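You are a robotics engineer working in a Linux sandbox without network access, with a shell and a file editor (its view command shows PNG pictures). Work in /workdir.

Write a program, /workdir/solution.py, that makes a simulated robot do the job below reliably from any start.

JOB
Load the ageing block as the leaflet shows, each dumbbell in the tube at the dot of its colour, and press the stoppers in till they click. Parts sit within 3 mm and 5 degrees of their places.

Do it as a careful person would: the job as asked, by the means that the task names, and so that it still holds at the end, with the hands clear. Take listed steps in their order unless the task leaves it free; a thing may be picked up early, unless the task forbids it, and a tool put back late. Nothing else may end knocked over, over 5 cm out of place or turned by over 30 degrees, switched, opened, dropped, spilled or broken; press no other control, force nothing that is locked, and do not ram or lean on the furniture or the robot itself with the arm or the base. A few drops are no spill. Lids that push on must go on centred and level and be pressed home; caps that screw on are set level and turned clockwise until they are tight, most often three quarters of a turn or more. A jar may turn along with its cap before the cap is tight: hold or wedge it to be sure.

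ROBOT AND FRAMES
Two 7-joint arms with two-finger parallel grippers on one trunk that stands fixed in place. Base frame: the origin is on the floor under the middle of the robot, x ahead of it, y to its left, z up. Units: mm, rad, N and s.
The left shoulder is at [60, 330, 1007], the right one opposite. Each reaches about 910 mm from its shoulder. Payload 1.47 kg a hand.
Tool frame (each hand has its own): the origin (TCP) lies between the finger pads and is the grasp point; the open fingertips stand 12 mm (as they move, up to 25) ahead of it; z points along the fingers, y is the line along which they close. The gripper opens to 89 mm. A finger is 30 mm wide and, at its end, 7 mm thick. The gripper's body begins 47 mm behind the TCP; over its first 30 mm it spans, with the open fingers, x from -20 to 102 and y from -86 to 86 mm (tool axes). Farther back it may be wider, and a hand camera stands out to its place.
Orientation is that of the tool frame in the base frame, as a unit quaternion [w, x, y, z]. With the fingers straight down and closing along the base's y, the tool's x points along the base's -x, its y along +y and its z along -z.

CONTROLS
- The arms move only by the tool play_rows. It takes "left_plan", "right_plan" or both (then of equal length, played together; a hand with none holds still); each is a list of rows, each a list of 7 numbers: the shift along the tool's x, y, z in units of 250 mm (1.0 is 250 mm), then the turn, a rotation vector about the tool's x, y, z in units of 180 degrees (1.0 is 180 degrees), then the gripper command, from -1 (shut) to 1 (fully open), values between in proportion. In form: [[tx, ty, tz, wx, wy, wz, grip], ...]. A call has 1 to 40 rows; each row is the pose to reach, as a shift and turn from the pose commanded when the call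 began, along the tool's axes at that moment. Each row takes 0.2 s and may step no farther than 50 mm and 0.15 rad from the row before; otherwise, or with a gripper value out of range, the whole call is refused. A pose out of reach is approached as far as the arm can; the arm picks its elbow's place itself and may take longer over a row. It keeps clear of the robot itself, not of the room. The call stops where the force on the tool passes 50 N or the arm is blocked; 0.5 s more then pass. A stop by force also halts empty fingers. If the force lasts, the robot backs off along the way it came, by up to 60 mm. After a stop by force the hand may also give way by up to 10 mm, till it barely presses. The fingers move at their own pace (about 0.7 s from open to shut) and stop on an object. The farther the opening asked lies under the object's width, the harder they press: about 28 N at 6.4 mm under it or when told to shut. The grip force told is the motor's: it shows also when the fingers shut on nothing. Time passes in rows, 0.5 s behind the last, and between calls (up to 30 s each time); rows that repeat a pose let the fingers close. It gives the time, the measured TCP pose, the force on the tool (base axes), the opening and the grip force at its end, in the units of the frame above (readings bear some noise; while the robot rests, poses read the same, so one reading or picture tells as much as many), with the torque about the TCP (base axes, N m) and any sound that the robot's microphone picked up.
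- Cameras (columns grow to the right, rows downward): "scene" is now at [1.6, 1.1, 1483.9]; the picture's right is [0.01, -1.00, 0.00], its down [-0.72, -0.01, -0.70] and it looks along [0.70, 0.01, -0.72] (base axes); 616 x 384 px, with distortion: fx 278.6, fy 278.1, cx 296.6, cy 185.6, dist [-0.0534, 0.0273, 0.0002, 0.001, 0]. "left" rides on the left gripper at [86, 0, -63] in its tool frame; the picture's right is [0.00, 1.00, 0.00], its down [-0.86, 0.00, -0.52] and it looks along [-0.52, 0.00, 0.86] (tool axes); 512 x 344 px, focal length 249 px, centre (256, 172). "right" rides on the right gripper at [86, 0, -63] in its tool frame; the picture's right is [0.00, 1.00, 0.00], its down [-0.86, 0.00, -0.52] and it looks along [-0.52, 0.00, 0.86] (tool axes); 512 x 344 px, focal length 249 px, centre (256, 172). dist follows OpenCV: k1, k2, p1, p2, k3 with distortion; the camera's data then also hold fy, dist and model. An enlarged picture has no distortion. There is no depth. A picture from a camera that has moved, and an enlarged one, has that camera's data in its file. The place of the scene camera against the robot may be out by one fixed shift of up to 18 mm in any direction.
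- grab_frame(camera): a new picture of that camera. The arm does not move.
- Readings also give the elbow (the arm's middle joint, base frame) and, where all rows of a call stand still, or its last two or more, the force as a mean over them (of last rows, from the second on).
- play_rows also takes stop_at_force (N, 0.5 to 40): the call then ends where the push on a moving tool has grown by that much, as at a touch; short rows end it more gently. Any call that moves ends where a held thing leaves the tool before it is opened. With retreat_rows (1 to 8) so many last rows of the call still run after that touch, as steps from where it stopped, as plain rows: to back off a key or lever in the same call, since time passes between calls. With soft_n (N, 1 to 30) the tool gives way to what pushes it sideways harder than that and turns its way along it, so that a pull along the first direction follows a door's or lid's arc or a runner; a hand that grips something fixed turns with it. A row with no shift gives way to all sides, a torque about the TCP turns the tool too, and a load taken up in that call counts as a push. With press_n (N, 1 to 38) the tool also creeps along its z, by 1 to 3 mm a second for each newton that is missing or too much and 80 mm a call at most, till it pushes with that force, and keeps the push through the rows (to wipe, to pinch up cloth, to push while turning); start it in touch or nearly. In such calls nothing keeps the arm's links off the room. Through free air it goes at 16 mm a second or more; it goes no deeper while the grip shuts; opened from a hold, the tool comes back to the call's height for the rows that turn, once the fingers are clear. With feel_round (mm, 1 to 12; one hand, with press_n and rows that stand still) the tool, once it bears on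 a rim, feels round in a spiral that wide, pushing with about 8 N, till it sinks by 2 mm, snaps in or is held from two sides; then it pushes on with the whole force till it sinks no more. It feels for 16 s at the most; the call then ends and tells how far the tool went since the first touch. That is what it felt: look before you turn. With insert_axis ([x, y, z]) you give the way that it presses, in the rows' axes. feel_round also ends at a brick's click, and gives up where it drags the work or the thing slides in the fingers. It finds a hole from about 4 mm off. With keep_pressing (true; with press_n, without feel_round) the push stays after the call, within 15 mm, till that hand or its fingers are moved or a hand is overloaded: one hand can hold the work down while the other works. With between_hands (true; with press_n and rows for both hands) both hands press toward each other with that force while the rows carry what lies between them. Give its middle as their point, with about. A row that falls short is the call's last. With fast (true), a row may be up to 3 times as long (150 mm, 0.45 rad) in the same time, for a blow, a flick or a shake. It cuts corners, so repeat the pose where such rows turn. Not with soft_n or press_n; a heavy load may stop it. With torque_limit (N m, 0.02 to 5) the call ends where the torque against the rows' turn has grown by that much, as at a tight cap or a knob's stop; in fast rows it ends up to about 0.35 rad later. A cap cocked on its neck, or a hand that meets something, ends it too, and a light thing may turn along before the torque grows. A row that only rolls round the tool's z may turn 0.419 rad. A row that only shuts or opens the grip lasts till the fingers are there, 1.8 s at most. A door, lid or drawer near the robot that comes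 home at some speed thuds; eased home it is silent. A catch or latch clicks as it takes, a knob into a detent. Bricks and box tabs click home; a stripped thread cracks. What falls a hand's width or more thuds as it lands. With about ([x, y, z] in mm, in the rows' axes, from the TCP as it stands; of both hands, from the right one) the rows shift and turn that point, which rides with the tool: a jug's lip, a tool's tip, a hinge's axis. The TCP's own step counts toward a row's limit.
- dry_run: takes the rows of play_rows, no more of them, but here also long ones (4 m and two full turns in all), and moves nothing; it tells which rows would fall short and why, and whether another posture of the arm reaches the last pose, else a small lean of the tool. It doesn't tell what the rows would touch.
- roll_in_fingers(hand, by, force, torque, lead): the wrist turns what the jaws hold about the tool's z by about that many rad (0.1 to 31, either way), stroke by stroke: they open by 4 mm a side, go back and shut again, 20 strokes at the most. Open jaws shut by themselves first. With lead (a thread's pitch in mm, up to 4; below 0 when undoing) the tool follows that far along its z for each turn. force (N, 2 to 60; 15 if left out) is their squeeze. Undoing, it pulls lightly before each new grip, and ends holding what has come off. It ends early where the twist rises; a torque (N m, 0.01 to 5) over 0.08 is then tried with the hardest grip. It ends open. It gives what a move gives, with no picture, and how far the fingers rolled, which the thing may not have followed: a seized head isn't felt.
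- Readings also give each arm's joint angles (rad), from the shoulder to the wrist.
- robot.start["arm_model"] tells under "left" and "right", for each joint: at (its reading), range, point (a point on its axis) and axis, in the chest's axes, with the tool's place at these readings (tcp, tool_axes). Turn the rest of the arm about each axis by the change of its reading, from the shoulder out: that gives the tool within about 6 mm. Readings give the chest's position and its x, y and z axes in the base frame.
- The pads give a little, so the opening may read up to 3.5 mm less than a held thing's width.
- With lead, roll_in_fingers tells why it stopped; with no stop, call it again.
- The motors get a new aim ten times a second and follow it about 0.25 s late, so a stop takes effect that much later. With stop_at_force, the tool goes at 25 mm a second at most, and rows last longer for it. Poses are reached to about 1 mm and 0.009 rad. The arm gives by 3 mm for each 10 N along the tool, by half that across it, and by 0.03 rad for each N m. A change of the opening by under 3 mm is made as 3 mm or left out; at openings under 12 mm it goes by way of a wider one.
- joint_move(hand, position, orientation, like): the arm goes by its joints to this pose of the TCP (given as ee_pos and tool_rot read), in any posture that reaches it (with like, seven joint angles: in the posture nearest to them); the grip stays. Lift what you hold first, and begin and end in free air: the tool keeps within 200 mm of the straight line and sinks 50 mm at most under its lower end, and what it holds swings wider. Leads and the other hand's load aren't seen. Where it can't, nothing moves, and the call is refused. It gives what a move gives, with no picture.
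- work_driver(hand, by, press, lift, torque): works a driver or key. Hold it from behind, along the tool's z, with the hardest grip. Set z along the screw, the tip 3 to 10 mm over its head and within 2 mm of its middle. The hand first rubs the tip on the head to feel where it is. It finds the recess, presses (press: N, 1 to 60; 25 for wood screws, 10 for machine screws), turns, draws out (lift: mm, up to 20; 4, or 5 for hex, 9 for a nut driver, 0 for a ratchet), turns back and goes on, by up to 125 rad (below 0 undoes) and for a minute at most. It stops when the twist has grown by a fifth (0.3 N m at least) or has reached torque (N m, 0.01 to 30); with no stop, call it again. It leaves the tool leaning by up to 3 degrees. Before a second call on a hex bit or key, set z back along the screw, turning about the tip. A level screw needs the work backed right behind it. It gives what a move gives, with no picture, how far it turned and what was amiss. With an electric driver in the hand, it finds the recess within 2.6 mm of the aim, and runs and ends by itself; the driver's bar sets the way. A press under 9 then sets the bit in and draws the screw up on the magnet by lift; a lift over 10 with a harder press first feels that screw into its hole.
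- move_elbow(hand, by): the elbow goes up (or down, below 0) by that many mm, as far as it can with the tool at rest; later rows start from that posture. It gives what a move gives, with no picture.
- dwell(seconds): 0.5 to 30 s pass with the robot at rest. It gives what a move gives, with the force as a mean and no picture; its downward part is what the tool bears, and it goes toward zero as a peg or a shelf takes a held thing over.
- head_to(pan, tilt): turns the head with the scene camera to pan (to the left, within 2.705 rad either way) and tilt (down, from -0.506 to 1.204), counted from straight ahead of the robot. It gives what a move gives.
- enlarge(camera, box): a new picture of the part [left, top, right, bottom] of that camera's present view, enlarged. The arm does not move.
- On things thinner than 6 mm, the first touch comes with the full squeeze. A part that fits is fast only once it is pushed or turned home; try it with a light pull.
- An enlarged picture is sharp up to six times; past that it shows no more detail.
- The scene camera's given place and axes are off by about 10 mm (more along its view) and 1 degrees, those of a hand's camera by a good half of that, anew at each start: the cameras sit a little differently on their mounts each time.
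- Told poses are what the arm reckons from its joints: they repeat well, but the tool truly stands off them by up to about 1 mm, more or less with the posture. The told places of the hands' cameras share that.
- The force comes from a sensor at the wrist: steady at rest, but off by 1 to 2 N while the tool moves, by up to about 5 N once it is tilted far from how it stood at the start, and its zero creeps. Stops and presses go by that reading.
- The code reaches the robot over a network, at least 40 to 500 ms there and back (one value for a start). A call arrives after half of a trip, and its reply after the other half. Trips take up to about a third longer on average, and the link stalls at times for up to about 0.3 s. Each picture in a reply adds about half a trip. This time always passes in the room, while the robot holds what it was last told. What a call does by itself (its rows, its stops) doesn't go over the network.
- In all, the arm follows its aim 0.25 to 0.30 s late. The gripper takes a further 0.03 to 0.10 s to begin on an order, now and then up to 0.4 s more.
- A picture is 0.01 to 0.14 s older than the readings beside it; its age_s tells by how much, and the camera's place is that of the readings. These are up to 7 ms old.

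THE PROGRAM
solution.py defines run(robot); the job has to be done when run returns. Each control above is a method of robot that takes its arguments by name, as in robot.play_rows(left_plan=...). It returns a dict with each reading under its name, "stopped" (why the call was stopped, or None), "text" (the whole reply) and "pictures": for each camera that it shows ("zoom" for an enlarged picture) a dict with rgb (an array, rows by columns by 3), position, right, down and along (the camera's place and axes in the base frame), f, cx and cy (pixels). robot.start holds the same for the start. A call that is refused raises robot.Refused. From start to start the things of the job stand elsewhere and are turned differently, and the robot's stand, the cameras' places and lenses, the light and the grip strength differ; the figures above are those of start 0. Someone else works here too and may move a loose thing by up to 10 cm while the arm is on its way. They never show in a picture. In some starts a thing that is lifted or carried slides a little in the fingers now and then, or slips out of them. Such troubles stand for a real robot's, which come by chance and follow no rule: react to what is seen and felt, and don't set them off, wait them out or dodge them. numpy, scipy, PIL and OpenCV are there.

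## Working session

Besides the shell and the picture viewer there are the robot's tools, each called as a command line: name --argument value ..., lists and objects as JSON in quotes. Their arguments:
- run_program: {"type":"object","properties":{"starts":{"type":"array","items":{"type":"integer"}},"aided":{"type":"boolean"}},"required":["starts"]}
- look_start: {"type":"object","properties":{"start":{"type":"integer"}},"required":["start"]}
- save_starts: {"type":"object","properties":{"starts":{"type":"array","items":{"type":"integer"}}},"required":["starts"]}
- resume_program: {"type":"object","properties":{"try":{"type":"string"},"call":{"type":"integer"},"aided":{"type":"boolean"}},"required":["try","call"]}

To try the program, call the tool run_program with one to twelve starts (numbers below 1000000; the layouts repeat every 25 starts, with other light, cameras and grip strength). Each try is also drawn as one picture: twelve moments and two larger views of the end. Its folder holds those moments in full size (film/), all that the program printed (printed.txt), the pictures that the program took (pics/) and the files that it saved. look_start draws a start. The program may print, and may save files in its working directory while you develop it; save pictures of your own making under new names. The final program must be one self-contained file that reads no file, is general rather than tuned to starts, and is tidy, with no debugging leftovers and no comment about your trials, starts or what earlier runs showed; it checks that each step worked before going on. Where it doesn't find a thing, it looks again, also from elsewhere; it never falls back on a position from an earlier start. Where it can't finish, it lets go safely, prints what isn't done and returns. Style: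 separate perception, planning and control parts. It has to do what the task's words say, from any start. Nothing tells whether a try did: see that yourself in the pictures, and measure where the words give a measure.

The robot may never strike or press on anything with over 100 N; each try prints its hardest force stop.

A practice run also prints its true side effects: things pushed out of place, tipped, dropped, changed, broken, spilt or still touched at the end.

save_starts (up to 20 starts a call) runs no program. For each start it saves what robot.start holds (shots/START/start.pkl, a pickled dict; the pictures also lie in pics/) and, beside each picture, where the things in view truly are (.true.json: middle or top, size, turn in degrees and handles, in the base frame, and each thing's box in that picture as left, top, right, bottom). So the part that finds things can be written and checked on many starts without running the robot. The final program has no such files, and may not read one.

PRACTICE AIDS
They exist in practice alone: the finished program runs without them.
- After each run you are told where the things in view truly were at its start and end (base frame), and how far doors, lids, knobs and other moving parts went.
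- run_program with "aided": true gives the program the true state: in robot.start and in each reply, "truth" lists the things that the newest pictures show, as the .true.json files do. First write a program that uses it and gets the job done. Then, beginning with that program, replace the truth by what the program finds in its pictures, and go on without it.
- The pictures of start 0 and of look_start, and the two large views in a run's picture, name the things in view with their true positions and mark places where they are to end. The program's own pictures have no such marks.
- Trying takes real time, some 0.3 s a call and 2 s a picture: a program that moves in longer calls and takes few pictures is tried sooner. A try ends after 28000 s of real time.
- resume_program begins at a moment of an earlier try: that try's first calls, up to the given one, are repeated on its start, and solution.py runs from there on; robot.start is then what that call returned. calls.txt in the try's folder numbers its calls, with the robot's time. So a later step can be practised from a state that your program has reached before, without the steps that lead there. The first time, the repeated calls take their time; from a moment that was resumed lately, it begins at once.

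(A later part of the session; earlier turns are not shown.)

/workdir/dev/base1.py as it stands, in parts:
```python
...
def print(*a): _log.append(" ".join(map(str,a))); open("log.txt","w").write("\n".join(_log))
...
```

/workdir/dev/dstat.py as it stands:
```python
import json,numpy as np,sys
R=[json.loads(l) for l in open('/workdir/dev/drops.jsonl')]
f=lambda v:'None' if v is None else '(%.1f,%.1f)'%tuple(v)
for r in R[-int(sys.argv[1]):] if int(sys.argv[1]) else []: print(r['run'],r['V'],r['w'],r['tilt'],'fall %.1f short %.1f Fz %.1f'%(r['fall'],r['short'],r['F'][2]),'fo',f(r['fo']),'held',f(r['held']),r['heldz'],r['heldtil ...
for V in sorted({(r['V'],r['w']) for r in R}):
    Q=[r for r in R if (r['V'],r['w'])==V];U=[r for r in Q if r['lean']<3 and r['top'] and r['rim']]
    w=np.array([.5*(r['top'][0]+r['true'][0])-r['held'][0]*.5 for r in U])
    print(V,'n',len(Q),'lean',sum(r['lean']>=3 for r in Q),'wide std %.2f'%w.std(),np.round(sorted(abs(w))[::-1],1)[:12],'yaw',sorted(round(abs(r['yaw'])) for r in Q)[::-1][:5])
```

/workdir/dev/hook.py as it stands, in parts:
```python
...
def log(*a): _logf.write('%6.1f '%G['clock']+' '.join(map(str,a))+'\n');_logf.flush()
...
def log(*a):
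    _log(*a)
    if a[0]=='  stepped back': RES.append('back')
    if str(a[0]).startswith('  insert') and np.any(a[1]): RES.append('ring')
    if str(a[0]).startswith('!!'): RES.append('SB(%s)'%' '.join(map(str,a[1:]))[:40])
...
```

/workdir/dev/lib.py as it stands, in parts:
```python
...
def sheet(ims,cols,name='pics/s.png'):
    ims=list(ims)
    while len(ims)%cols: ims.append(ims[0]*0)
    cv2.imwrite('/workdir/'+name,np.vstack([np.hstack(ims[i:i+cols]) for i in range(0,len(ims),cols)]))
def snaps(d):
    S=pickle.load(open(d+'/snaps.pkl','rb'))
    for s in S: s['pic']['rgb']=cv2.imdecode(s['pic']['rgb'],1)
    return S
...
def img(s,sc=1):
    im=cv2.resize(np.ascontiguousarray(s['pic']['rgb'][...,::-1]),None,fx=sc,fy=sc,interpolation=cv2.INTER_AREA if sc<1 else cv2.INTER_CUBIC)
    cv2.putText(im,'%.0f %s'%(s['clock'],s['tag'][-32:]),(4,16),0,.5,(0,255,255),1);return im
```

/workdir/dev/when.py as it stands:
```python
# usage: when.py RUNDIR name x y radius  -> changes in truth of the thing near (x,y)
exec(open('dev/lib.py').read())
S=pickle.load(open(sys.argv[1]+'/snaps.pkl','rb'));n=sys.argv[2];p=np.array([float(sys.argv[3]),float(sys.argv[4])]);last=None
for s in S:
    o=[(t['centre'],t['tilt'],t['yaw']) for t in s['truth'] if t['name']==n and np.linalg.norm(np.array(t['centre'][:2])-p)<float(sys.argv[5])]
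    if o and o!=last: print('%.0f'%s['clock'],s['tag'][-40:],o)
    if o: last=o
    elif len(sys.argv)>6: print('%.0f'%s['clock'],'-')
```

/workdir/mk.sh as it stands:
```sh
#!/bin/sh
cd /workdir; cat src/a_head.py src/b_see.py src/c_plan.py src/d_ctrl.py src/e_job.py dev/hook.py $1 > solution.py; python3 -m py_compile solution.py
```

```bash
cd /workdir; cat > dev/sshift.py <<'EOF'
import re,glob,numpy as np
np.set_printoptions(precision=2,suppress=True,linewidth=200)
def vec(s): return np.array([float(x) for x in re.findall(r'-?\d+\.?\d*',s)])
rows=[]
for d in sorted(glob.glob('runs/03[3-6]_*')+glob.glob('runs/060_*')):
    try: L=open(d+'/log.txt').read().split('\n')
    except: continue
    S={};mouth=None;cur={};look=None
    for l in L:
        b=l[7:]
        if b.startswith('  mouth') and 'None' not in b: mouth=vec(b)[:2]
        if b.startswith('  looked') and 'array' in b.split('TRUE')[0]: look=vec(b.split('array')[1])[:2]
        m=re.match(r'stopper \d (\w+) t(\d+) h(-?\d+)>(-?\d+)',b)
        if m: cur=dict(side=m[1],t=int(m[2]),h=int(m[4]),mouth=mouth,back=False,look=look)
        if 'stepped back' in b: cur['back']=True
        if b.startswith('  track block') and 'h' in cur and 'ins' not in cur: cur['share']=float(b.split()[-1])
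        if b.startswith('  insert'): cur['ins']=1
        if b.startswith('  locate stopper') and 'ins' in cur: cur['post']=vec(b)[:2]
        m=re.match(r'  placed stopper (\d)',b)
        if m: S[int(m[1])]=cur;cur={}
        m=re.match(r'  placed vent pipe (\d)',b)
        if m and int(m[1]) in S and mouth is not None:
            c=S[int(m[1])];h=np.radians(c['h']);R=np.array([[np.cos(h),-np.sin(h)],[np.sin(h),np.cos(h)]])
            if 'post' in c and c['mouth'] is not None and c['look'] is not None: rows.append((d[5:],c['side'][0],c['back'],c.get('share',0),(mouth-c['mouth'])@R,c['post']@R,np.linalg.norm(c['look']),np.linalg.norm(c['look']+mouth-c['mouth']),np.linalg.norm(c['look']-c['mouth'])))
sh=np.array([r[4] for r in rows]);po=np.array([r[5] for r in rows]);bk=np.array([r[2] for r in rows])
print(len(rows),'shift mean',sh.mean(0),'sd',sh.std(0),'back',sh[bk].std(0),sh[~bk].std(0),'post sd',po.std(0),'corr',[np.corrcoef(sh[:,i],po[:,i])[0,1].round(2) for i in(0,1)])
print('shift pct',np.percentile(np.linalg.norm(sh,axis=1),[50,75,90,97]))
for n,i in(('before',6),('after',7),('in tube',8)): print(n,np.sort([r[i] for r in rows])[-22:])
EOF
python3 dev/sshift.py
```

```text
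119 shift mean [0.02 0.  ] sd [0.33 0.36] back [0.37 0.38] [0.31 0.35] post sd [0.42 0.4 ] corr [np.float64(0.65), np.float64(0.79)]
shift pct [0.35 0.57 0.73 0.98]
before [1.64 1.68 1.68 1.69 1.73 1.75 1.78 1.83 1.84 1.85 1.92 1.93 1.95 2.09 2.13 2.44 2.53 2.73 2.79 2.83 2.9  3.51]
after [1.78 1.81 1.9  1.91 1.92 1.95 1.96 2.07 2.07 2.09 2.1  2.11 2.13 2.28 2.38 2.49 2.49 2.67 2.87 3.07 3.22 3.82]
in tube [1.96 2.   2.02 2.03 2.09 2.12 2.13 2.19 2.25 2.29 2.35 2.49 2.49 2.51 2.51 2.54 2.66 2.72 2.78 2.8  2.87 3.57]
```

```bash
cd /workdir; cat >> dev/sshift.py <<'EOF'
from collections import defaultdict
g=defaultdict(list)
for r in rows: g[r[0],r[1]].append(np.r_[r[4],r[5]])
w=np.vstack([np.array(v)-np.mean(v,0) for v in g.values() if len(v)>1]);dof=sum(len(v)-1 for v in g.values())
print('within sd',np.sqrt((w**2).sum(0)/dof),'total',np.c_[sh,po].std(0))
for r in sorted(rows,key=lambda r:-np.linalg.norm(r[4]))[:8]: print(r)
EOF
python3 dev/sshift.py | tail -9 | cut -c1-200; grep -E "cal |locate tube" runs/060_start128/log.txt | head -12
```

```text
within sd [0.3  0.33 0.36 0.39] total [0.33 0.36 0.42 0.4 ]
('060_start128', 'l', True, 0.58, array([-0.76, -1.2 ]), array([-0.72, -1.63]), np.float64(2.131220307711054), np.float64(3.2162244946520757), np.float64(2.781150840928985))
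('034_start107', 'r', False, 0.65, array([0.83, 0.82]), array([0.51, 0.51]), np.float64(1.6772000476985445), np.float64(2.4891765706755318), np.float64(1.9131387822110553))
('034_start103', 'r', False, 0.65, array([-0.64,  0.82]), array([-0.48,  0.49]), np.float64(1.2224974437601086), np.float64(1.049952379872535), np.float64(1.7650495743746124))
('060_start129', 'r', False, 0.54, array([ 0.54, -0.82]), array([ 0.51, -0.67]), np.float64(0.5124451190127582), np.float64(0.4687216658103186), np.float64(0.7467261881037788))
('034_start104', 'l', False, 0.43, array([0.62, 0.76]), array([0.68, 0.33]), np.float64(0.5920304046246273), np.float64(0.478539444560216), np.float64(0.54230987451825))
('033_start79', 'r', True, 0.8, array([0.7 , 0.68]), array([0.44, 0.77]), np.float64(3.5096011169362256), np.float64(3.8169359439215116), np.float64(3.5693136595149495))
('060_start126', 'l', True, 0.58, array([-0.29,  0.85]), array([-0.06,  0.82]), np.float64(1.933132173442882), np.float64(1.7781451009408655), np.float64(1.5020652449211385))
('060_start126', 'l', False, 0.52, array([0.66, 0.57]), array([1.15, 0.49]), np.float64(0.5629387178015028), np.float64(0.9604686356149272), np.float64(0.7710382610480494))
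  56.4 cal left 9 [-4.42 -2.23 -2.28] [-2.58  0.61 -5.65] [660.75  46.61 829.35   2.76] 0.11
 101.3 cal right 9 [-0.23  2.24  8.72] [ 0.9  -3.01 -3.11] [660.84  43.98 831.23   2.75] 0.08
 157.4   locate tube [-0.29  0.71  0.  ] 0.62 0.56
 215.9   locate tube [ 0.19 -1.    0.  ] 0.79 0.64
 230.8   locate tube [-0.22  0.44  0.  ] 0.63 0.62
 284.9   locate tube [ 0.17 -0.29  0.  ] 0.82 0.63
 299.9   locate tube [-0.24  0.2   0.  ] 0.68 0.62
 354.5   locate tube [-0.34  0.27  0.  ] 0.78 0.61
 367.3   locate tube [-0.18 -0.06  0.  ] 0.70 0.64
 421.1   locate tube [ 0.78 -0.53  0.  ] 0.78 0.62
1110.5   locate tube [0.77 0.28 0.  ] 0.94 0.64
1215.5   locate tube [-0.01 -0.37  0.  ] 0.92 0.59
```

```bash
cd /workdir; grep -n -B8 -A40 "HEARD" runs/060_start132/log.txt | cut -c1-170 | head -75; grep -n -B6 -A14 "SETBACK stopper" runs/060_start132/log.txt | cut -c1-170
```

```text
75- 593.8   placed dumbbell 2 (array([-0.63,  0.09, -0.54]), 0, 0)
76- 600.1   track block [ 0.14  0.23  0.   -0.  ] 1.09/1.09 0.85
77- 600.1   dumbbell [ 0.32  0.13 -0.46] [-0.71  0.1   0.  ] 43.125 1.18 [-0.41  0.1   0.  ]
78- 600.1   looked 2 (array([-0.71,  0.1 ,  0.  ]), array([-0.71,  0.1 ,  0.  ])) TRUE (array([-0.76, -0.14, -0.54]), 0, 0)
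79- 600.1   mouth None
80- 600.1 dumbbell 0 left t31 h12>-15 c8 w12.3 z1034 f31.5
81- 609.5   track rack [ 0.1   0.75  0.   -0.  ] 0.96/0.96 0.89
82- 612.7   locate dumbbell [-0.17 -0.63  0.  ] 1.07 0.98
83: 631.4    HEARD ['heard: thud']
84- 631.4    STOPPED stopped in row 10 (left hand): the held thing left the tool; the commanded pose is now the measured one [ 647.5  226.2 1055.3] [-0.003, 0.026, 0.185,
85- 632.7 !! SETBACK dumbbell 1 stopped in row 10 (left hand): the held thing left the tool; the commanded pose is now the measured one
86- 637.1   see block [627.57  96.17 830.54   4.45] 1.19 0.98 [0.13 0.1 ]
87- 641.8   track block [ 0.26  0.04  0.   -0.  ] 1.17/1.17 0.92
88- 641.8   dumbbell [ 0.01 -0.   -0.01] [ 3.54 -4.13  0.  ] 51.9375 0.33 [ 2.94 -5.03  0.  ]
89- 648.5   track block [-0.08 -0.11  0.   -0.  ] 1.08/1.08 0.85
90- 648.5   dumbbell [ 0.01  0.   -0.01] [ 3.04 -4.64  0.  ] 49.8125 0.36 [ 3.64 -5.24  0.  ]
91- 648.5   looked 1 None TRUE None
92- 654.9   see rack [694.51 413.51 830.54   4.91] 0.83 0.87 [-0.09  0.76]
93- 660.6   locate dumbbell [-0.68  0.1   0.  ] 0.98 0.82
94- 660.6   mouth None
95- 660.6 dumbbell 0 left t28 h12>-15 c8 w12.3 z1034 f31.5
96- 666.0   track rack [0.12 0.61 0.   0.  ] 0.96/0.96 0.89
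97- 669.8   locate dumbbell [6.06 0.12 0.  ] 0.61 0.72
98- 672.2 !! SETBACK dumbbell 1 it isn't where it was
99- 677.8   see block [627.72  95.97 830.54   4.45] 1.19 0.96 [0.12 0.09]
100- 683.0   track block [0.1 0.4 0.  0. ] 1.18/1.18 0.92
101- 683.0   dumbbell [ 0.01 -0.   -0.01] [ 4.2  -3.83  0.  ] 44.4375 0.33 [ 4.2  -3.83  0.  ]
102- 689.8   track block [-0.25 -0.17  0.   -0.  ] 1.08/1.08 0.85
103- 689.8   dumbbell [ 0.01  0.   -0.01] [ 2.57 -3.85  0.  ] 51.5625 0.28 [ 3.47 -5.05  0.  ]
104- 689.8   looked 1 None TRUE None
105- 696.2   see rack [694.62 414.02 830.54   4.91] 0.83 0.88 [-0.08  0.76]
106- 701.7   locate dumbbell [-0.39 -0.48  0.  ] 0.99 0.86
107- 701.7   mouth None
108- 701.7 dumbbell 0 left t40 h12>-15 c8 w12.3 z1034 f31.5
109- 707.4   track rack [-0.19  0.12  0.   -0.  ] 0.93/0.93 0.87
110- 711.1   locate dumbbell [4.37 2.04 0.  ] 0.89 0.78
111- 725.9 !! SETBACK dumbbell 1 it isn't in the fingers
112- 731.5   see block [627.5   96.19 830.54   4.45] 1.19 0.97 [0.12 0.11]
113- 736.2   track block [0.37 0.18 0.   0.  ] 1.17/1.17 0.90
114- 736.2   dumbbell [ 0.01 -0.   -0.01] [ 4.09 -3.81  0.  ] 43.4375 0.32 [ 4.09 -3.81  0.  ]
115- 744.3   track block [-0.06 -0.55  0.   -0.  ] 1.08/1.08 0.86
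116- 744.3   dumbbell [ 0.01  0.   -0.01] [ 1.34 -3.69  0.  ] 59.375 0.28 [ 1.64 -4.89  0.  ]
117- 744.3   looked 1 None TRUE None
118- 750.8   see rack [694.46 413.72 830.54   4.91] 0.83 0.88 [-0.09  0.76]
119- 756.4   locate dumbbell [-3.48 -0.38  0.  ] 1.00 0.84
120- 756.4   mouth None
121- 756.4 dumbbell 0 left t48 h12>-15 c9 w12.3 z1034 f31.5
122- 762.0   track rack [-0.43  0.26  0.    0.  ] 0.83/0.83 0.79
123- 765.8   locate dumbbell [-0.97 -2.34  0.  ] 0.91 0.80
187-1127.6   locate tube [-0.17 -0.62  0.  ] 0.93 0.67
188-1127.6   mouth [-0.17 -0.62  0.  ]
189-1127.6 stopper 1 right t28 h25>35 c0 w34 z1002 f0
190-1141.6   track tray [-0.04  0.15  0.    0.  ] 1.10/1.10 0.81
191-1145.5   locate stopper [-0.12 -0.01  0.  ] 1.15 0.99
192-1161.0    STOPPED stopped in row 7 (right hand): the held thing left the tool; the commanded pose is now the measured one [ 586.2 -175.2 1014.8] [0.119, -0.07, 0.147,
193:1163.2 !! SETBACK stopper 2 stopped in row 7 (right hand): the held thing left the tool; the commanded pose is now the measured one
194-1175.4   see block [627.75  96.08 830.54   4.45] 1.09 0.92 [0.13 0.1 ]
195-1180.5   track block [-0.29 -0.2   0.   -0.  ] 1.09/1.09 0.86
196-1180.5   locate stopper [-5.23  3.39  0.  ] 0.31 0.32
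197-1193.5   see tray [ 614.15 -206.04  830.54    4.6 ] 1.02 0.84 [0.11 0.67]
198-1199.4   locate stopper [-0.19  0.73  0.  ] 1.18 1.00
199-1213.2   track block [0.05 0.1  0.   0.  ] 1.05/1.05 0.82
200-1213.2   locate tube [-0.21 -0.49  0.  ] 0.94 0.61
201-1213.2   mouth [-0.21 -0.49  0.  ]
202-1213.2 stopper 1 right t31 h30>35 c0 w34 z1002 f0
203-1227.2   track tray [ 0.17  0.14  0.   -0.  ] 1.08/1.08 0.82
204-1230.7   locate stopper [-0.73 -0.27  0.  ] 1.14 1.00
205-1251.5   track block [0.88 1.18 0.   0.  ] 0.57/0.57 0.60
206-1251.5   held insert [-1.62 -1.2  -0.75] 1 w 33.6
207-1263.1   insert [0. 0. 0.] 1.6 [0.8 0.  0.8]
```

```bash
cd /workdir; cat > /tmp/v.py <<'EOF'
exec(open('dev/lib.py').read())
S=snaps('runs/060_start132')
ss=[s for s in S if 'find_part' in s['tag']][:8]
for s in ss: print(s['clock'],s['tag'],s['pic']['rgb'].shape)
sheet([cv2.resize(img(s),(512,344)) for s in ss[:6]],3)
EOF
python3 /tmp/v.py
```

```text
654.9 /load:dumb/find_part/find (344, 512, 3)
660.6 /load:dumb/find_part/locate (344, 512, 3)
696.2 /load:dumb/find_part/find (344, 512, 3)
701.7 /load:dumb/find_part/locate (344, 512, 3)
750.8 /load:dumb/find_part/find (344, 512, 3)
756.4 /load:dumb/find_part/locate (344, 512, 3)
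809.5 /load:dumb/find_part/find (344, 512, 3)
815.6 /load:dumb/find_part/locate (344, 512, 3)
```

View /workdir/pics/s.png

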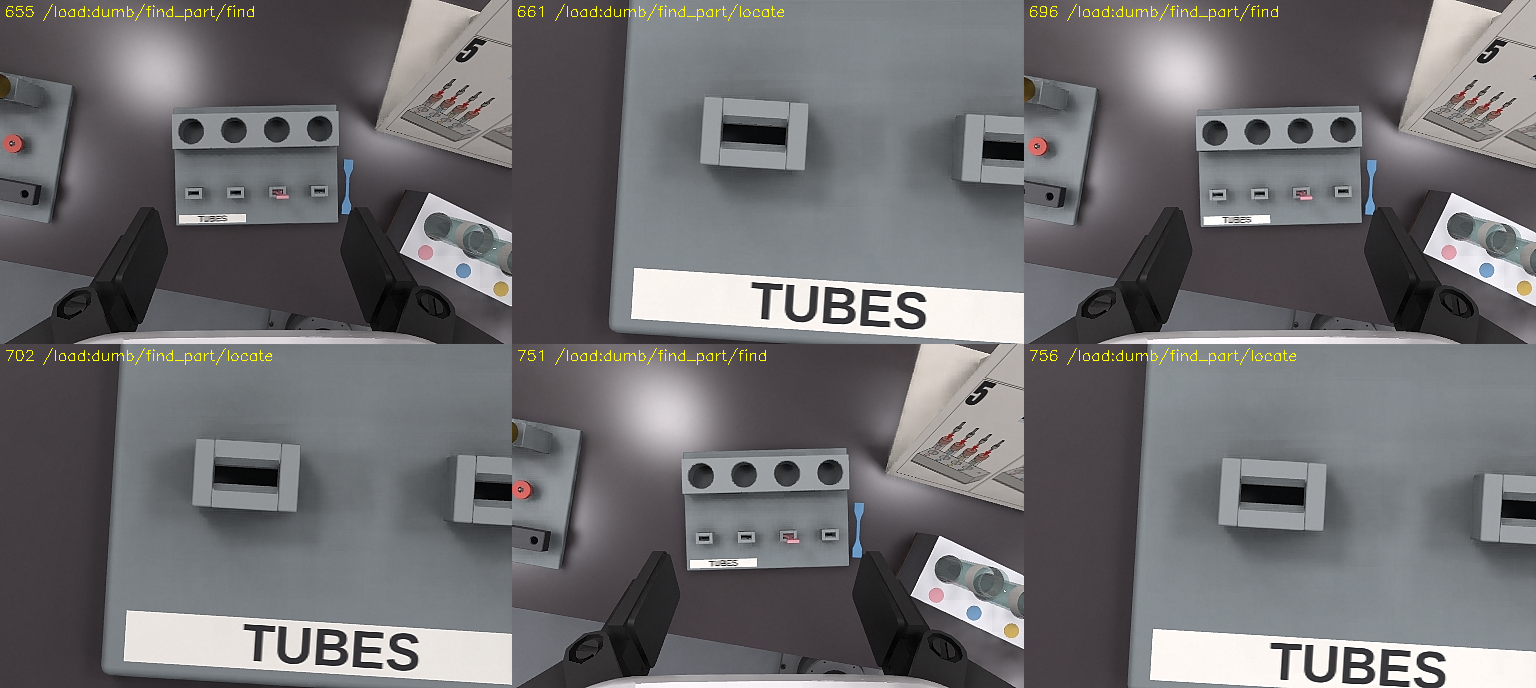

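```bash
cd /workdir; for d in runs/*; do p=$d/printed.txt; [ -f $p ] && grep -q -E "slid\(|left the tool" $p && echo "$(basename $d) $(grep -o -E 'slid\([a-z]+-?[0-9]+/[0-9]+\)|with [a-z ]+[0-9]: stopped in row [0-9]+' $p | tr '\n' ' ')"; done | grep -v -E "^[0-9_a-z]+ (slid\(ther-?[0-2]/[0-9]\) )+$"; cat dev/dwide.py | head -30; python3 dev/dwide.py 2>&1 | tail -20
```

```text
019_start30 slid(vent3/0) 
025_start58 slid(ther-3/4) 
031_start50 slid(vent-4/1) slid(ther-4/4) 
031_start54 slid(dumb0/4) 
034_start109 slid(tube-21/1) 
038_start12 with vent pipe 3: stopped in row 9 
060_start129 slid(tube-18/1) 
060_start131 slid(vent-1/4) 
060_start132 with dumbbell 2: stopped in row 10 with stopper 3: stopped in row 7 
# held vs landed wide offset for all logged drops
exec(open('dev/lib.py').read())
import re
rows=[]
for f in sorted(glob.glob('runs/0[1-3]*/log.txt')):
    L=open(f).read().split('\n');g=None;held=None
    for l in L:
        m=re.match(r'\s*[\d.]+ dumbbell (\d) (\w+) t(\d+) h(-?\d+)>(-?\d+) c\S+ w([\d.]+)',l)
        if m: g=m.groups();held=None;continue
        if re.match(r'\s*[\d.]+ (vent|stopper|tube|therm)',l): g=None
        if g and 'held insert' in l:
            v=re.search(r'\[(.*?)\] (\d+)',l);held=(np.array(v[1].split(),float),int(v[2]))
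        if g and held and 'looked' in l and 'TRUE (' in l:
            v=re.search(r'TRUE \(array\(\[(.*?)\]\), (\d+), (-?\d+)',l);e=np.array(v[1].split(','),float)
            s=re.findall(r'array\(\[(.*?)\]\)',l);seen=np.array(s[1].split(','),float) if len(s)==3 else e*np.nan
            h=np.radians(float(g[4]));w=level(h+np.pi/2) if g[5]!='3.0' else level(h)
            rows.append((f[5:-8],g[1][0],int(g[2]),g[5],held[0]@w,held[1],e@w,seen@w,int(v[2])));g=None
for grip in ('12.3','3.0'):
    R=[r for r in rows if r[3]==grip];e=np.array([r[6] for r in R]);s=np.array([r[7] for r in R]);h=np.array([r[4] for r in R])
    print(grip,len(R),'held',h.mean(),h.std(),'true',e.mean(),e.std(),'seen',np.nanmean(s),np.nanstd(s),np.histogram(abs(e),[0,1,1.5,2,2.5,3,9])[0],np.histogram(abs(s[s==s]),[0,1,1.5,2,2.5,3,9])[0],np.corrcoef(h,e)[0,1])
for r in rows:
    if abs(r[6])>1.8: print(*[('%.1f'%x if isinstance(x,float) else x) for x in r])
025_start51 l 62 12.3 -0.5 1 -1.8 -0.1 8
025_start53 r 68 12.3 1.5 1 -3.1 -0.0 6
025_start56 l 31 12.3 -0.4 1 -2.7 0.0 0
025_start58 l 40 12.3 0.5 1 2.5 0.0 0
031_start56 l 40 12.3 0.1 0 2.6 0.0 5
031_start56 l 31 12.3 0.1 1 1.9 0.0 0
031_start56 l 31 12.3 -0.2 1 2.8 -0.0 5
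031_start56 l 31 12.3 0.7 0 3.2 0.0 6
031_start61 l 31 12.3 -0.5 0 -2.7 0.0 0
033_start76 l 31 12.3 0.2 0 -2.4 0.0 7
033_start86 l 31 12.3 0.7 0 -2.1 0.0 0
034_start100 l 31 3.0 0.2 0 2.2 2.5 0
034_start102 l 31 3.0 -1.9 1 -2.5 -1.5 0
034_start103 r 68 12.3 -0.7 1 2.2 1.6 2
034_start103 l 31 12.3 -0.2 0 -2.9 -1.5 0
034_start105 l 31 12.3 0.1 0 1.9 1.8 0
034_start106 l 31 12.3 0.1 0 -2.2 -1.5 0
034_start108 l 31 12.3 -0.4 1 2.0 1.3 0
034_start111 l 40 12.3 0.5 1 2.7 2.9 0
036_start152 l 31 12.3 0.7 1 -2.4 -1.4 7
```

```bash
cd /workdir; ls runs/038_start12/pics | grep png | awk -F_ '$1>880 && $1<1040' | tr '\n' ' '; cat runs/038_start12/printed.txt; grep -h colours runs/060_*/log.txt | cut -c1-200
```

```text
1002_left.png 1003_zoom.png 1007_left.png 1011_left.png 1012_zoom.png 1016_left.png 1020_left.png 1021_zoom.png 1025_left.png 1033_right.png 1034_zoom.png 895_left.png 898_left.png 899_zoom.png 905_right.png 909_zoom.png 910_right.png 911_zoom.png 916_zoom.png 917_right.png 918_zoom.png 924_zoom.png 925_right.png 930_zoom.png 931_right.png 936_zoom.png 937_right.png 945_left.png 946_zoom.png 953_right.png 957_zoom.png 969_right.png 973_right.png 985_zoom.png 993_left.png 994_zoom.png 998_left.png Setback with vent pipe 3: stopped in row 9 (right hand): the held thing left the tool; the commanded pose is now the measured one. Looking again.
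Setback with vent pipe 4: there is none within reach. Looking again.
Setback with vent pipe 4: there is none within reach. Looking again.
Setback with vent pipe 4: there is none within reach. Looking again.
Setback with vent pipe 4: there is none within reach. Looking again.
Giving up vent pipe 4: all attempts failed.
Not done: vent pipe 4 isn't loaded; dumbbell 3 wasn't seen upright and centred.
 138.5 colours [2, 0, 3, 1] [235. 179. 198.] [130. 181. 232.] [232. 205.  95.] [ 97. 155. 121.] [116. 160. 207.] [ 94. 144. 115.] [221. 168. 186.] [220. 196. 103.]
 144.0 colours [2, 0, 3, 1] [201. 138. 144.] [ 95. 140. 173.] [202. 167.  67.] [ 96. 138. 104.] [112. 157. 191.] [ 90. 137. 101.] [223. 160. 164.] [216. 183.  88.]
 138.3 colours [2, 0, 3, 1] [255. 199. 216.] [142. 196. 243.] [248. 217. 102.] [105. 165. 129.] [146. 194. 240.] [116. 170. 138.] [245. 191. 208.] [241. 216. 117.]
 127.8 colours [2, 0, 3, 1] [216. 144. 146.] [104. 145. 175.] [213. 170.  65.] [ 97. 138.  99.] [123. 159. 183.] [ 99. 141.  99.] [226. 157. 156.] [219. 179.  78.]
 128.0 colours [2, 0, 3, 1] [222. 159. 171.] [106. 157. 201.] [216. 183.  76.] [ 92. 146. 111.] [113. 161. 202.] [ 90. 140. 109.] [229. 167. 180.] [221. 190.  92.]
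 118.6 colours [2, 0, 3, 1] [207. 150. 157.] [100. 148. 183.] [195. 166.  66.] [ 75. 125.  90.] [101. 147. 181.] [ 84. 133.  99.] [215. 157. 165.] [209. 179.  80.]
 142.3 colours [2, 0, 3, 1] [226. 160. 173.] [108. 154. 199.] [212. 175.  73.] [ 85. 134. 102.] [124. 170. 214.] [102. 151. 120.] [243. 180. 195.] [234. 198. 101.]
 112.2 colours [2, 0, 3, 1] [252. 202. 204.] [139. 188. 224.] [241. 207.  86.] [102. 161. 116.] [123. 173. 209.] [ 97. 151. 110.] [237. 177. 182.] [232. 202.  97.]
```

```bash
cd /workdir; python3 -c "
import cv2,numpy as np
P='runs/038_start12/pics/'
ims=[cv2.imread(P+n) for n in ('910_right.png','917_right.png','925_right.png','931_right.png','937_right.png','957_zoom.png')]
cv2.imwrite('pics/s.png',np.vstack([np.hstack(ims[:3]),np.hstack(ims[3:])]))"; sed -n '895,960p' runs/038_start12/calls.txt | awk '{printf "%s %s %s; ",$1,$2,$4}'
```

```text
895 1304.5 play_rows; 896 1304.6 dry_run; 897 1304.7 enlarge; 898 1305.7 play_rows; 899 1308.1 play_rows; 900 1308.9 play_rows; 901 1309.8 play_rows; 902 1310.5 play_rows; 903 1311.3 play_rows; 904 1312.5 play_rows; 905 1316.3 play_rows; 906 1318.3 play_rows; 907 1321.3 play_rows; 908 1324.1 play_rows; 909 1324.2 grab_frame; 910 1324.5 dry_run; 911 1325.7 play_rows; 912 1327.6 play_rows; 913 1327.7 grab_frame; 914 1329.1 play_rows; 915 1331.8 play_rows; 916 1332.6 play_rows; 917 1333.6 play_rows; 918 1334.4 play_rows; 919 1336.0 play_rows; 920 1344.6 play_rows; 921 1348.4 play_rows; 922 1349.3 play_rows; 923 1351.0 play_rows; 924 1351.0 enlarge; 925 1352.5 play_rows; 926 1356.5 play_rows; 927 1358.5 play_rows; 928 1359.3 joint_move; 929 1362.3 play_rows; 930 1363.4 play_rows; 931 1364.6 play_rows; 932 1364.7 grab_frame; 933 1365.0 enlarge; 934 1366.5 play_rows; 935 1367.5 play_rows; 936 1368.6 play_rows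; 937 1368.7 grab_frame; 938 1370.5 play_rows; 939 1371.5 play_rows; 940 1372.7 play_rows; 941 1372.8 grab_frame; 942 1373.1 enlarge; 943 1374.6 play_rows; 944 1375.6 play_rows; 945 1376.8 play_rows; 946 1376.9 grab_frame; 947 1378.7 play_rows; 948 1379.7 play_rows; 949 1381.0 play_rows; 950 1381.0 grab_frame; 951 1381.3 enlarge; 952 1382.9 play_rows; 953 1383.9 play_rows; 954 1385.1 play_rows; 955 1385.2 grab_frame; 956 1387.0 play_rows; 957 1388.0 play_rows; 958 1389.2 play_rows; 959 1389.3 grab_frame; 960 1389.6 enlarge; 
```

View /workdir/pics/s.png

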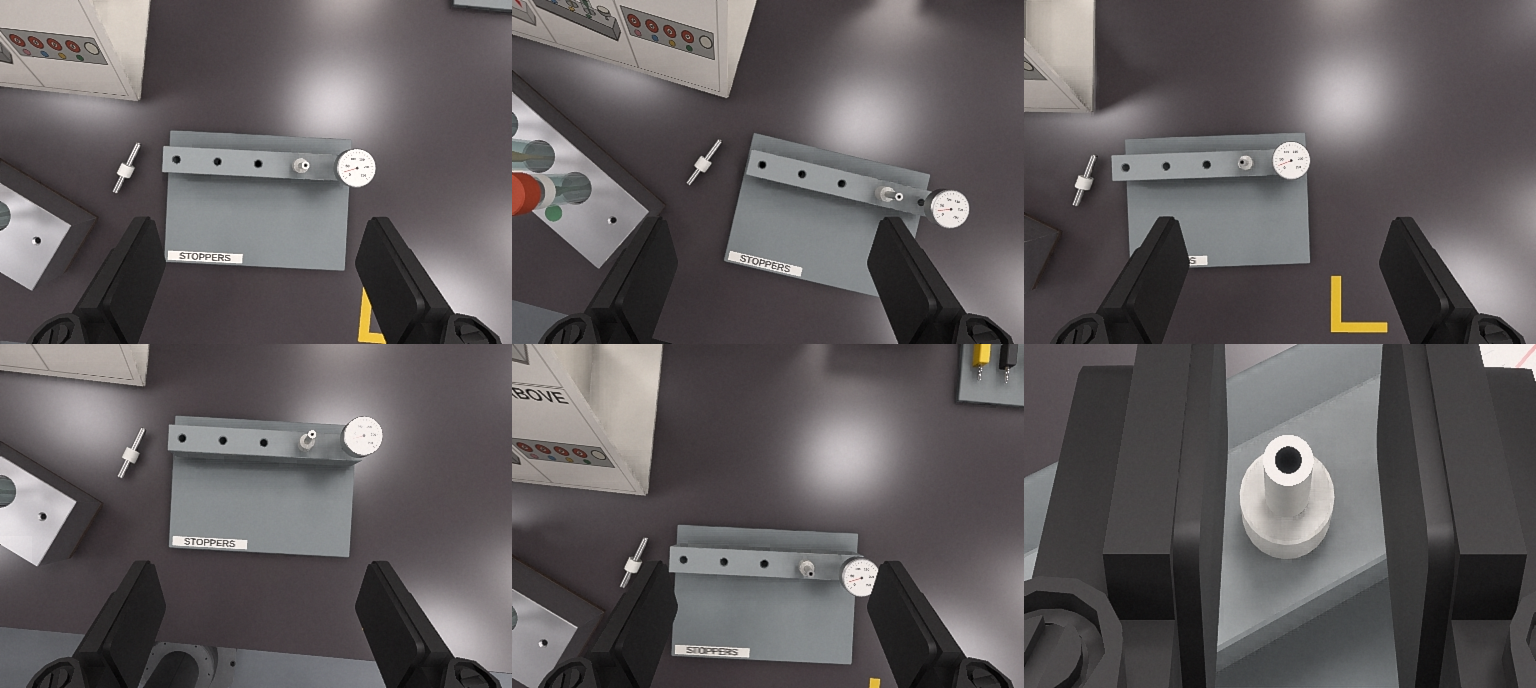

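```bash
cd /workdir; python3 - <<'EOF'
import glob,re
for d,lo,hi in(('runs/038_start12',880,912),):
    P=sorted((int(re.findall(r'(\d+)_\w+\.png',p)[0]),p) for p in glob.glob(d+'/pics/*.png'))
    C=[l.split() for l in open(d+'/calls.txt') if l.split()[3] in('grab_frame','enlarge')]
    print(len(P),len(C))
    for (n,p),c in zip(P[::-1],C[::-1]):
        if lo<=n<=hi: print(p[-14:],c)
EOF
awk '$2>620 && $2<640' runs/060_start132/calls.txt | tr '\n' ';'; grep -n -A3 -B3 -E "HEARD|in the fingers" runs/025_start58/log.txt | head -20 | cut -c1-150; python3 dev/when.py runs/025_start58 'small dumbbell' 650 200 400 | tail -2 | cut -c1-300
```

```text
167 164
s/911_zoom.png ['852', '1252.9', 's', 'enlarge']
/910_right.png ['851', '1252.7', 's', 'grab_frame']
s/909_zoom.png ['850', '1252.6', 's', 'enlarge']
/905_right.png ['846', '1247.7', 's', 'grab_frame']
s/899_zoom.png ['840', '1238.0', 's', 'enlarge']
s/898_left.png ['839', '1237.7', 's', 'grab_frame']
s/895_left.png ['836', '1234.8', 's', 'grab_frame']
355 620.4 s play_rows;356 621.4 s play_rows;357 622.4 s play_rows;358 623.4 s play_rows;359 624.8 s play_rows;360 627.0 s play_rows;361 628.8 s play_rows;362 631.4 s play_rows;363 632.7 s play_rows;364 634.1 s play_rows;365 635.7 s play_rows;366 637.1 s play_rows;367 637.3 s grab_frame;368 639.3 s play_rows;1524 /load:stop/locate [([717.0, 58.0, 879.0], 0, -57.0), ([689.0, 96.0, 879.0], 0, -54.0), ([668.0, 219.0, 836.0], 90, 125.0), ([630.0, 179.0, 879.0], 0, -54.0)]
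1738 /load:stop/locate [([717.0, 58.0, 879.0], 0, -57.0), ([688.0, 96.0, 879.0], 0, -54.0), ([668.0, 219.0, 836.0], 90, 125.0), ([630.0, 179.0, 879.0], 0, -54.0)]
```

```bash
cd /workdir; python3 dev/dstat.py 2>&1 | tail -20 | cut -c1-220; cat dev/variants.json; grep -B7 -A6 -E "held insert \[[-0-9. ]+ -(1[5-9]|2[0-9])\." runs/060_start129/log.txt runs/034_start109/log.txt | cut -d/ -f3- | cut -c1-150
```

```text
Traceback (most recent call last):
  File "/workdir/dev/dstat.py", line 4, in <module>
    for r in R[-int(sys.argv[1]):] if int(sys.argv[1]) else []: print(r['run'],r['V'],r['w'],r['tilt'],'fall %.1f short %.1f Fz %.1f'%(r['fall'],r['short'],r['F'][2]),'fo',f(r['fo']),'held',f(r['held']),r['heldz'],r['hel
                                          ~~~~~~~~^^^
IndexError: list index out of range
[{"name":"d3.5","depth":3.5,"gap":0.0,"jit":1.0}]
log.txt- 199.4   locate tube [-0.35 -0.68  0.  ] 0.80 0.57
log.txt- 201.2   placed tube 3 (array([-0.19, -1.11,  0.51]), 0, -60)
log.txt- 201.2   mouth None
log.txt- 201.2 tube 2 left t31 h-20>-35 c0 w30 z1079 f0
log.txt- 211.3   track rack [-0.13 -0.07  0.   -0.  ] 0.99/0.99 0.90
log.txt- 214.4   locate tube [-0.34  0.54  0.  ] 0.68 0.46
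log.txt- 239.1   track block [-0.47 -0.31  0.   -0.  ] 0.75/0.75 0.65
log.txt: 239.1   held insert [ -0.54  -0.41 -18.41] 1 w 30.0
log.txt- 260.5    sink 18.8 > 18.8 [ 0.08  0.23 18.82]
log.txt- 260.5   insert [0. 0. 0.] 18.8 [1.5 0.4 0. ]
log.txt- 263.4   locate tube [-0.48 -0.13  0.  ] 0.80 0.63
log.txt- 265.0   placed tube 2 (array([-0.36, -1.28,  0.51]), 0, -63)
log.txt- 265.0   mouth None
log.txt- 265.0 tube 1 left t31 h-20>-35 c0 w30 z1079 f0
--
log.txt- 215.7   placed tube 3 (array([ 0.83, -0.92, -0.39]), 0, 15)
log.txt- 215.7   mouth None
log.txt- 215.7   slant None
log.txt- 215.7 tube 0 left t31 h20>0 c1 w30 z1080
log.txt- 224.0   track rack [ 0.09  0.54  0.   -0.  ] 0.88/0.88 0.80
log.txt- 228.1   locate tube [-0.57 -0.31  0.  ] 0.67 0.64
log.txt- 255.3   track block [-0.05  0.49  0.   -0.  ] 0.86/0.86 0.76
log.txt: 255.3   held insert [  1.4   -0.8  -20.81] 1 w 30.0
log.txt- 278.1    sink 20.8 > 20.8 [ 0.31 -1.2  20.82]
log.txt- 278.1   insert [0. 0. 0.] 20.8 [ 0.  -0.4  1. ]
log.txt- 281.4   locate tube [-0.2  -0.44  0.  ] 0.88 0.61
log.txt- 283.5   placed tube 2 (array([ 0.71, -1.4 , -0.39]), 0, -6)
log.txt- 283.5   mouth None
log.txt- 283.5   slant None
```

```bash
cd /workdir; python3 dev/dstat.py 0 2>&1 | tail -20 | cut -c1-220; cat dev/dstat.py
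```

```text
('d3.5', 12.3) n 26 lean 8 wide std 1.93 [6.  4.6 1.9 1.5 1.3 0.8 0.7 0.5 0.5 0.5 0.4 0.4] yaw [3, 3, 2, 2, 2]
('d8', 12.3) n 2 lean 1 wide std 0.00 [0.8] yaw [2, 0]
import json,numpy as np,sys
R=[json.loads(l) for l in open('/workdir/dev/drops.jsonl')]
f=lambda v:'None' if v is None else '(%.1f,%.1f)'%tuple(v)
for r in R[-int(sys.argv[1]):] if int(sys.argv[1]) else []: print(r['run'],r['V'],r['w'],r['tilt'],'fall %.1f short %.1f Fz %.1f'%(r['fall'],r['short'],r['F'][2]),'fo',f(r['fo']),'held',f(r['held']),r['heldz'],r['heldtilt'],'true',f(r['true']),r['lean'],'yaw %.0f'%r['yaw'],'top',f(r['top']),'rim',f(r['rim']))
for V in sorted({(r['V'],r['w']) for r in R}):
    Q=[r for r in R if (r['V'],r['w'])==V];U=[r for r in Q if r['lean']<3 and r['top'] and r['rim']]
    w=np.array([.5*(r['top'][0]+r['true'][0])-r['held'][0]*.5 for r in U])
    print(V,'n',len(Q),'lean',sum(r['lean']>=3 for r in Q),'wide std %.2f'%w.std(),np.round(sorted(abs(w))[::-1],1)[:12],'yaw',sorted(round(abs(r['yaw'])) for r in Q)[::-1][:5])
```

```bash
cd /workdir; echo '[{"name":"d28","depth":28,"gap":1.8}]' > dev/variants.json; ./mk.sh dev/x10.py; ls runs | grep 034
```

```text
034_start100
034_start101
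034_start102
034_start103
034_start104
034_start105
034_start106
034_start107
034_start108
034_start109
034_start110
034_start111
```

resume_program --try "runs/034_start111" --call 235 --aided true

```text
start 111: the program ran to its end; ended at 581 s after 186 calls; force stops 0; side effects: none; picture: runs/073_start111/film.png
truly, at the start (base frame, mm): ageing block middle [666.0, 151.0, 855.0], turned -161.0 degrees; ageing tube middle [739.0, 478.0, 888.0], turned -90.0 degrees; small dumbbell middle [661.0, 369.0, 875.0], turned -90.0 degrees; vent pipe middle [732.0, -134.0, 873.0], turned -97.0 degrees; ageing tube middle [739.0, 424.0, 888.0], turned -90.0 degrees; small dumbbell middle [660.0, 477.0, 875.0], turned -90.0 degrees; vent pipe middle [727.0, -178.0, 873.0], turned -97.0 degrees; ageing tube middle [740.0, 370.0, 888.0], turned -90.0 degrees; small dumbbell middle [661.0, 315.0, 875.0], turned -90.0 degrees; vent pipe middle [721.0, -222.0, 873.0], turned -97.0 degrees; ageing tube middle [740.0, 316.0, 888.0], turned -90.0 degrees; small dumbbell middle [660.0, 423.0, 875.0], turned -90.0 degrees; vent pipe middle [715.0, -265.0, 873.0], turned -97.0 degrees; dial thermometer middle [709.0, -310.0, 875.0], turned -97.0 degrees; stopper middle [656.0, -133.0, 851.0], turned -97.0 degrees; stopper middle [649.0, -187.0, 851.0], turned -97.0 degrees
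truly, at the end (base frame, mm): ageing block middle [666.0, 151.0, 855.0], turned -161.0 degrees; ageing tube middle [619.0, 126.0, 888.0], turned -104.0 degrees; small dumbbell middle [763.0, 175.0, 879.0], turned -161.0 degrees; vent pipe middle [732.0, -134.0, 873.0], turned -97.0 degrees; ageing tube middle [667.0, 142.0, 888.0], turned -95.0 degrees; small dumbbell middle [716.0, 155.0, 879.0], turned -160.0 degrees; vent pipe middle [727.0, -178.0, 873.0], turned -97.0 degrees; ageing tube middle [714.0, 160.0, 888.0], turned -94.0 degrees; small dumbbell middle [667.0, 142.0, 879.0], turned -161.0 degrees; vent pipe middle [721.0, -222.0, 873.0], turned -97.0 degrees; ageing tube middle [761.0, 176.0, 888.0], turned -99.0 degrees; small dumbbell middle [620.0, 125.0, 879.0], turned -161.0 degrees; vent pipe middle [715.0, -265.0, 873.0], turned -97.0 degrees; dial thermometer middle [709.0, -310.0, 875.0], turned -97.0 degrees; stopper middle [656.0, -133.0, 851.0], turned -97.0 degrees; stopper middle [649.0, -187.0, 851.0], turned -97.0 degrees
d28:-1.3/0 d28:-0.8/6 d28:-0.4/0 d28:-0.6/0
```

resume_program --try "runs/034_start105" --call 220 --aided true

```text
start 105: the program ran to its end; ended at 573 s after 183 calls; force stops 0; side effects: none; picture: runs/074_start105/film.png
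truly, at the start (base frame, mm): ageing block middle [677.0, 44.0, 855.0], turned -85.0 degrees; ageing tube middle [647.0, 435.0, 888.0], turned -85.0 degrees; small dumbbell middle [578.0, 321.0, 875.0], turned -85.0 degrees; ageing tube middle [651.0, 382.0, 888.0], turned -85.0 degrees; small dumbbell middle [568.0, 428.0, 875.0], turned -85.0 degrees; ageing tube middle [656.0, 328.0, 888.0], turned -85.0 degrees; small dumbbell middle [583.0, 267.0, 875.0], turned -85.0 degrees; ageing tube middle [661.0, 274.0, 888.0], turned -85.0 degrees; small dumbbell middle [573.0, 374.0, 875.0], turned -85.0 degrees; vent pipe middle [734.0, -266.0, 873.0], turned -65.0 degrees; dial thermometer middle [753.0, -307.0, 875.0], turned -65.0 degrees; stopper middle [613.0, -187.0, 851.0], turned -65.0 degrees; stopper middle [636.0, -236.0, 851.0], turned -65.0 degrees; stopper middle [659.0, -285.0, 851.0], turned -65.0 degrees; stopper middle [682.0, -334.0, 851.0], turned -65.0 degrees; guide bar middle [604.0, 735.0, 851.0], turned -90.0 degrees
truly, at the end (base frame, mm): ageing block middle [677.0, 44.0, 855.0], turned -85.0 degrees; ageing tube middle [685.0, 43.0, 888.0], turned -135.0 degrees; small dumbbell middle [677.0, 142.0, 879.0], turned -85.0 degrees; vent pipe middle [679.0, -146.0, 873.0], turned -65.0 degrees; ageing tube middle [690.0, -8.0, 888.0], turned -110.0 degrees; small dumbbell middle [684.0, 92.0, 879.0], turned -85.0 degrees; vent pipe middle [697.0, -186.0, 873.0], turned -65.0 degrees; ageing tube middle [676.0, 142.0, 888.0], turned -126.0 degrees; small dumbbell middle [690.0, 43.0, 879.0], turned -85.0 degrees; vent pipe middle [716.0, -226.0, 873.0], turned -65.0 degrees; ageing tube middle [681.0, 93.0, 888.0], turned -94.0 degrees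; small dumbbell middle [695.0, -8.0, 879.0], turned -86.0 degrees; vent pipe middle [734.0, -266.0, 873.0], turned -65.0 degrees; dial thermometer middle [753.0, -307.0, 875.0], turned -65.0 degrees; stopper middle [613.0, -187.0, 851.0], turned -65.0 degrees; stopper middle [636.0, -236.0, 851.0], turned -65.0 degrees
d28:1.0/6 d28:-0.3/7 d28:0.2/8 d28:-0.1/0
```

resume_program --try "runs/034_start106" --call 226 --aided true

```text
start 106: the program ran to its end; ended at 625 s after 191 calls; force stops 0; side effects: none; picture: runs/075_start106/film.png
truly, at the start (base frame, mm): ageing block middle [650.0, 25.0, 855.0], turned -160.0 degrees; ageing tube middle [679.0, 422.0, 888.0], turned -86.0 degrees; small dumbbell middle [607.0, 308.0, 875.0], turned -86.0 degrees; vent pipe middle [717.0, -154.0, 873.0], turned -110.0 degrees; ageing tube middle [682.0, 368.0, 888.0], turned -86.0 degrees; small dumbbell middle [600.0, 416.0, 875.0], turned -86.0 degrees; vent pipe middle [702.0, -195.0, 873.0], turned -110.0 degrees; ageing tube middle [686.0, 314.0, 888.0], turned -86.0 degrees; small dumbbell middle [611.0, 255.0, 875.0], turned -86.0 degrees; vent pipe middle [687.0, -237.0, 873.0], turned -110.0 degrees; ageing tube middle [690.0, 260.0, 888.0], turned -86.0 degrees; small dumbbell middle [604.0, 362.0, 875.0], turned -86.0 degrees; vent pipe middle [672.0, -278.0, 873.0], turned -110.0 degrees; dial thermometer middle [657.0, -320.0, 875.0], turned -110.0 degrees; stopper middle [643.0, -136.0, 851.0], turned -110.0 degrees; stopper middle [624.0, -187.0, 851.0], turned -110.0 degrees
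truly, at the end (base frame, mm): ageing block middle [650.0, 25.0, 855.0], turned -160.0 degrees; ageing tube middle [697.0, 34.0, 888.0], turned -91.0 degrees; small dumbbell middle [747.0, 47.0, 879.0], turned -159.0 degrees; vent pipe middle [717.0, -154.0, 873.0], turned -110.0 degrees; ageing tube middle [744.0, 51.0, 888.0], turned -106.0 degrees; small dumbbell middle [694.0, 37.0, 879.0], turned -151.0 degrees; vent pipe middle [702.0, -195.0, 873.0], turned -110.0 degrees; ageing tube middle [651.0, 17.0, 888.0], turned -97.0 degrees; small dumbbell middle [651.0, 17.0, 879.0], turned -160.0 degrees; vent pipe middle [687.0, -237.0, 873.0], turned -110.0 degrees; ageing tube middle [604.0, -1.0, 888.0], turned -86.0 degrees; small dumbbell middle [606.0, -5.0, 879.0], turned -159.0 degrees; vent pipe middle [672.0, -278.0, 873.0], turned -110.0 degrees; dial thermometer middle [657.0, -320.0, 875.0], turned -110.0 degrees; stopper middle [643.0, -136.0, 851.0], turned -110.0 degrees; stopper middle [624.0, -187.0, 851.0], turned -110.0 degrees
d28:0.1/6 d28:3.4/8 d28:0.5/0 d28:0.9/7
```

```bash
cd /workdir; python3 dev/dstat.py 12 | cut -c1-200
```

```text
073_start111 d28 12.3 40 fall 51.5 short 0.5 Fz 0.5 fo (0.0,0.0) held (-0.4,0.5) 930.0 0 true (-1.3,0.9) 0 yaw -0 top (-0.8,1.4) rim (-0.2,-0.3)
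073_start111 d28 12.3 31 fall 51.3 short 0.4 Fz 0.4 fo (-0.0,0.7) held (-1.5,-0.8) 931.0 0 true (-0.8,4.2) 6 yaw 1 top (-1.1,8.3) rim (-0.7,-0.7)
073_start111 d28 12.3 31 fall 51.5 short 0.1 Fz 0.6 fo (0.0,-0.8) held (-0.7,-0.7) 931.0 0 true (-0.4,0.2) 0 yaw -0 top (-0.6,0.4) rim (-0.7,0.7)
073_start111 d28 12.3 31 fall 51.6 short 0.1 Fz 0.3 fo (-0.0,-0.2) held (-0.9,-0.0) 932.0 0 true (-0.6,0.9) 0 yaw -0 top (-0.0,1.0) rim (0.5,0.0)
074_start105 d28 12.3 31 fall 51.6 short 0.0 Fz 0.1 fo (0.0,-0.1) held (0.6,0.0) 930.0 0 true (1.0,4.0) 6 yaw -1 top (1.1,9.7) rim (0.8,0.6)
074_start105 d28 12.3 31 fall 51.4 short -0.2 Fz -0.1 fo (-0.0,0.6) held (0.2,-1.5) 930.0 0 true (-0.3,3.6) 7 yaw -0 top (-0.3,8.9) rim (-0.3,-0.1)
074_start105 d28 12.3 31 fall 51.6 short 0.1 Fz 0.1 fo (0.0,0.2) held (-0.1,-0.8) 930.0 0 true (0.2,2.2) 8 yaw -0 top (1.1,8.8) rim (-0.1,0.3)
074_start105 d28 12.3 31 fall 51.5 short 0.8 Fz 0.1 fo (0.0,0.7) held (-0.2,-1.1) 931.0 0 true (-0.1,-0.1) 0 yaw -0 top (0.0,0.6) rim (0.1,-0.0)
075_start106 d28 12.3 40 fall 51.4 short -0.1 Fz -0.3 fo (0.0,0.0) held (0.6,-0.7) 930.0 1 true (0.1,3.8) 6 yaw 1 top (-0.6,8.2) rim (0.5,-0.5)
075_start106 d28 12.3 31 fall 51.6 short 0.5 Fz -0.3 fo (0.0,-0.8) held (-0.3,-0.4) 930.0 0 true (3.4,-4.9) 8 yaw 9 top (2.2,-9.3) rim (0.8,-0.2)
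075_start106 d28 12.3 31 fall 51.4 short -0.2 Fz 0.0 fo (0.0,0.1) held (0.5,-0.7) 931.0 0 true (0.5,-0.7) 0 yaw -0 top (-0.6,0.1) rim (0.0,-0.4)
075_start106 d28 12.3 31 fall 51.3 short 0.4 Fz 0.1 fo (-0.0,0.1) held (1.0,-0.9) 930.0 0 true (0.9,4.5) 7 yaw 1 top (-0.5,9.7) rim (0.1,0.4)
('d28', 12.3) n 12 lean 7 wide std 0.37 [0.9 0.3 0.1 0.1 0.1] yaw [9, 1, 1, 1, 1]
('d3.5', 12.3) n 26 lean 8 wide std 1.93 [6.  4.6 1.9 1.5 1.3 0.8 0.7 0.5 0.5 0.5 0.4 0.4] yaw [3, 3, 2, 2, 2]
('d8', 12.3) n 2 lean 1 wide std 0.00 [0.8] yaw [2, 0]
```

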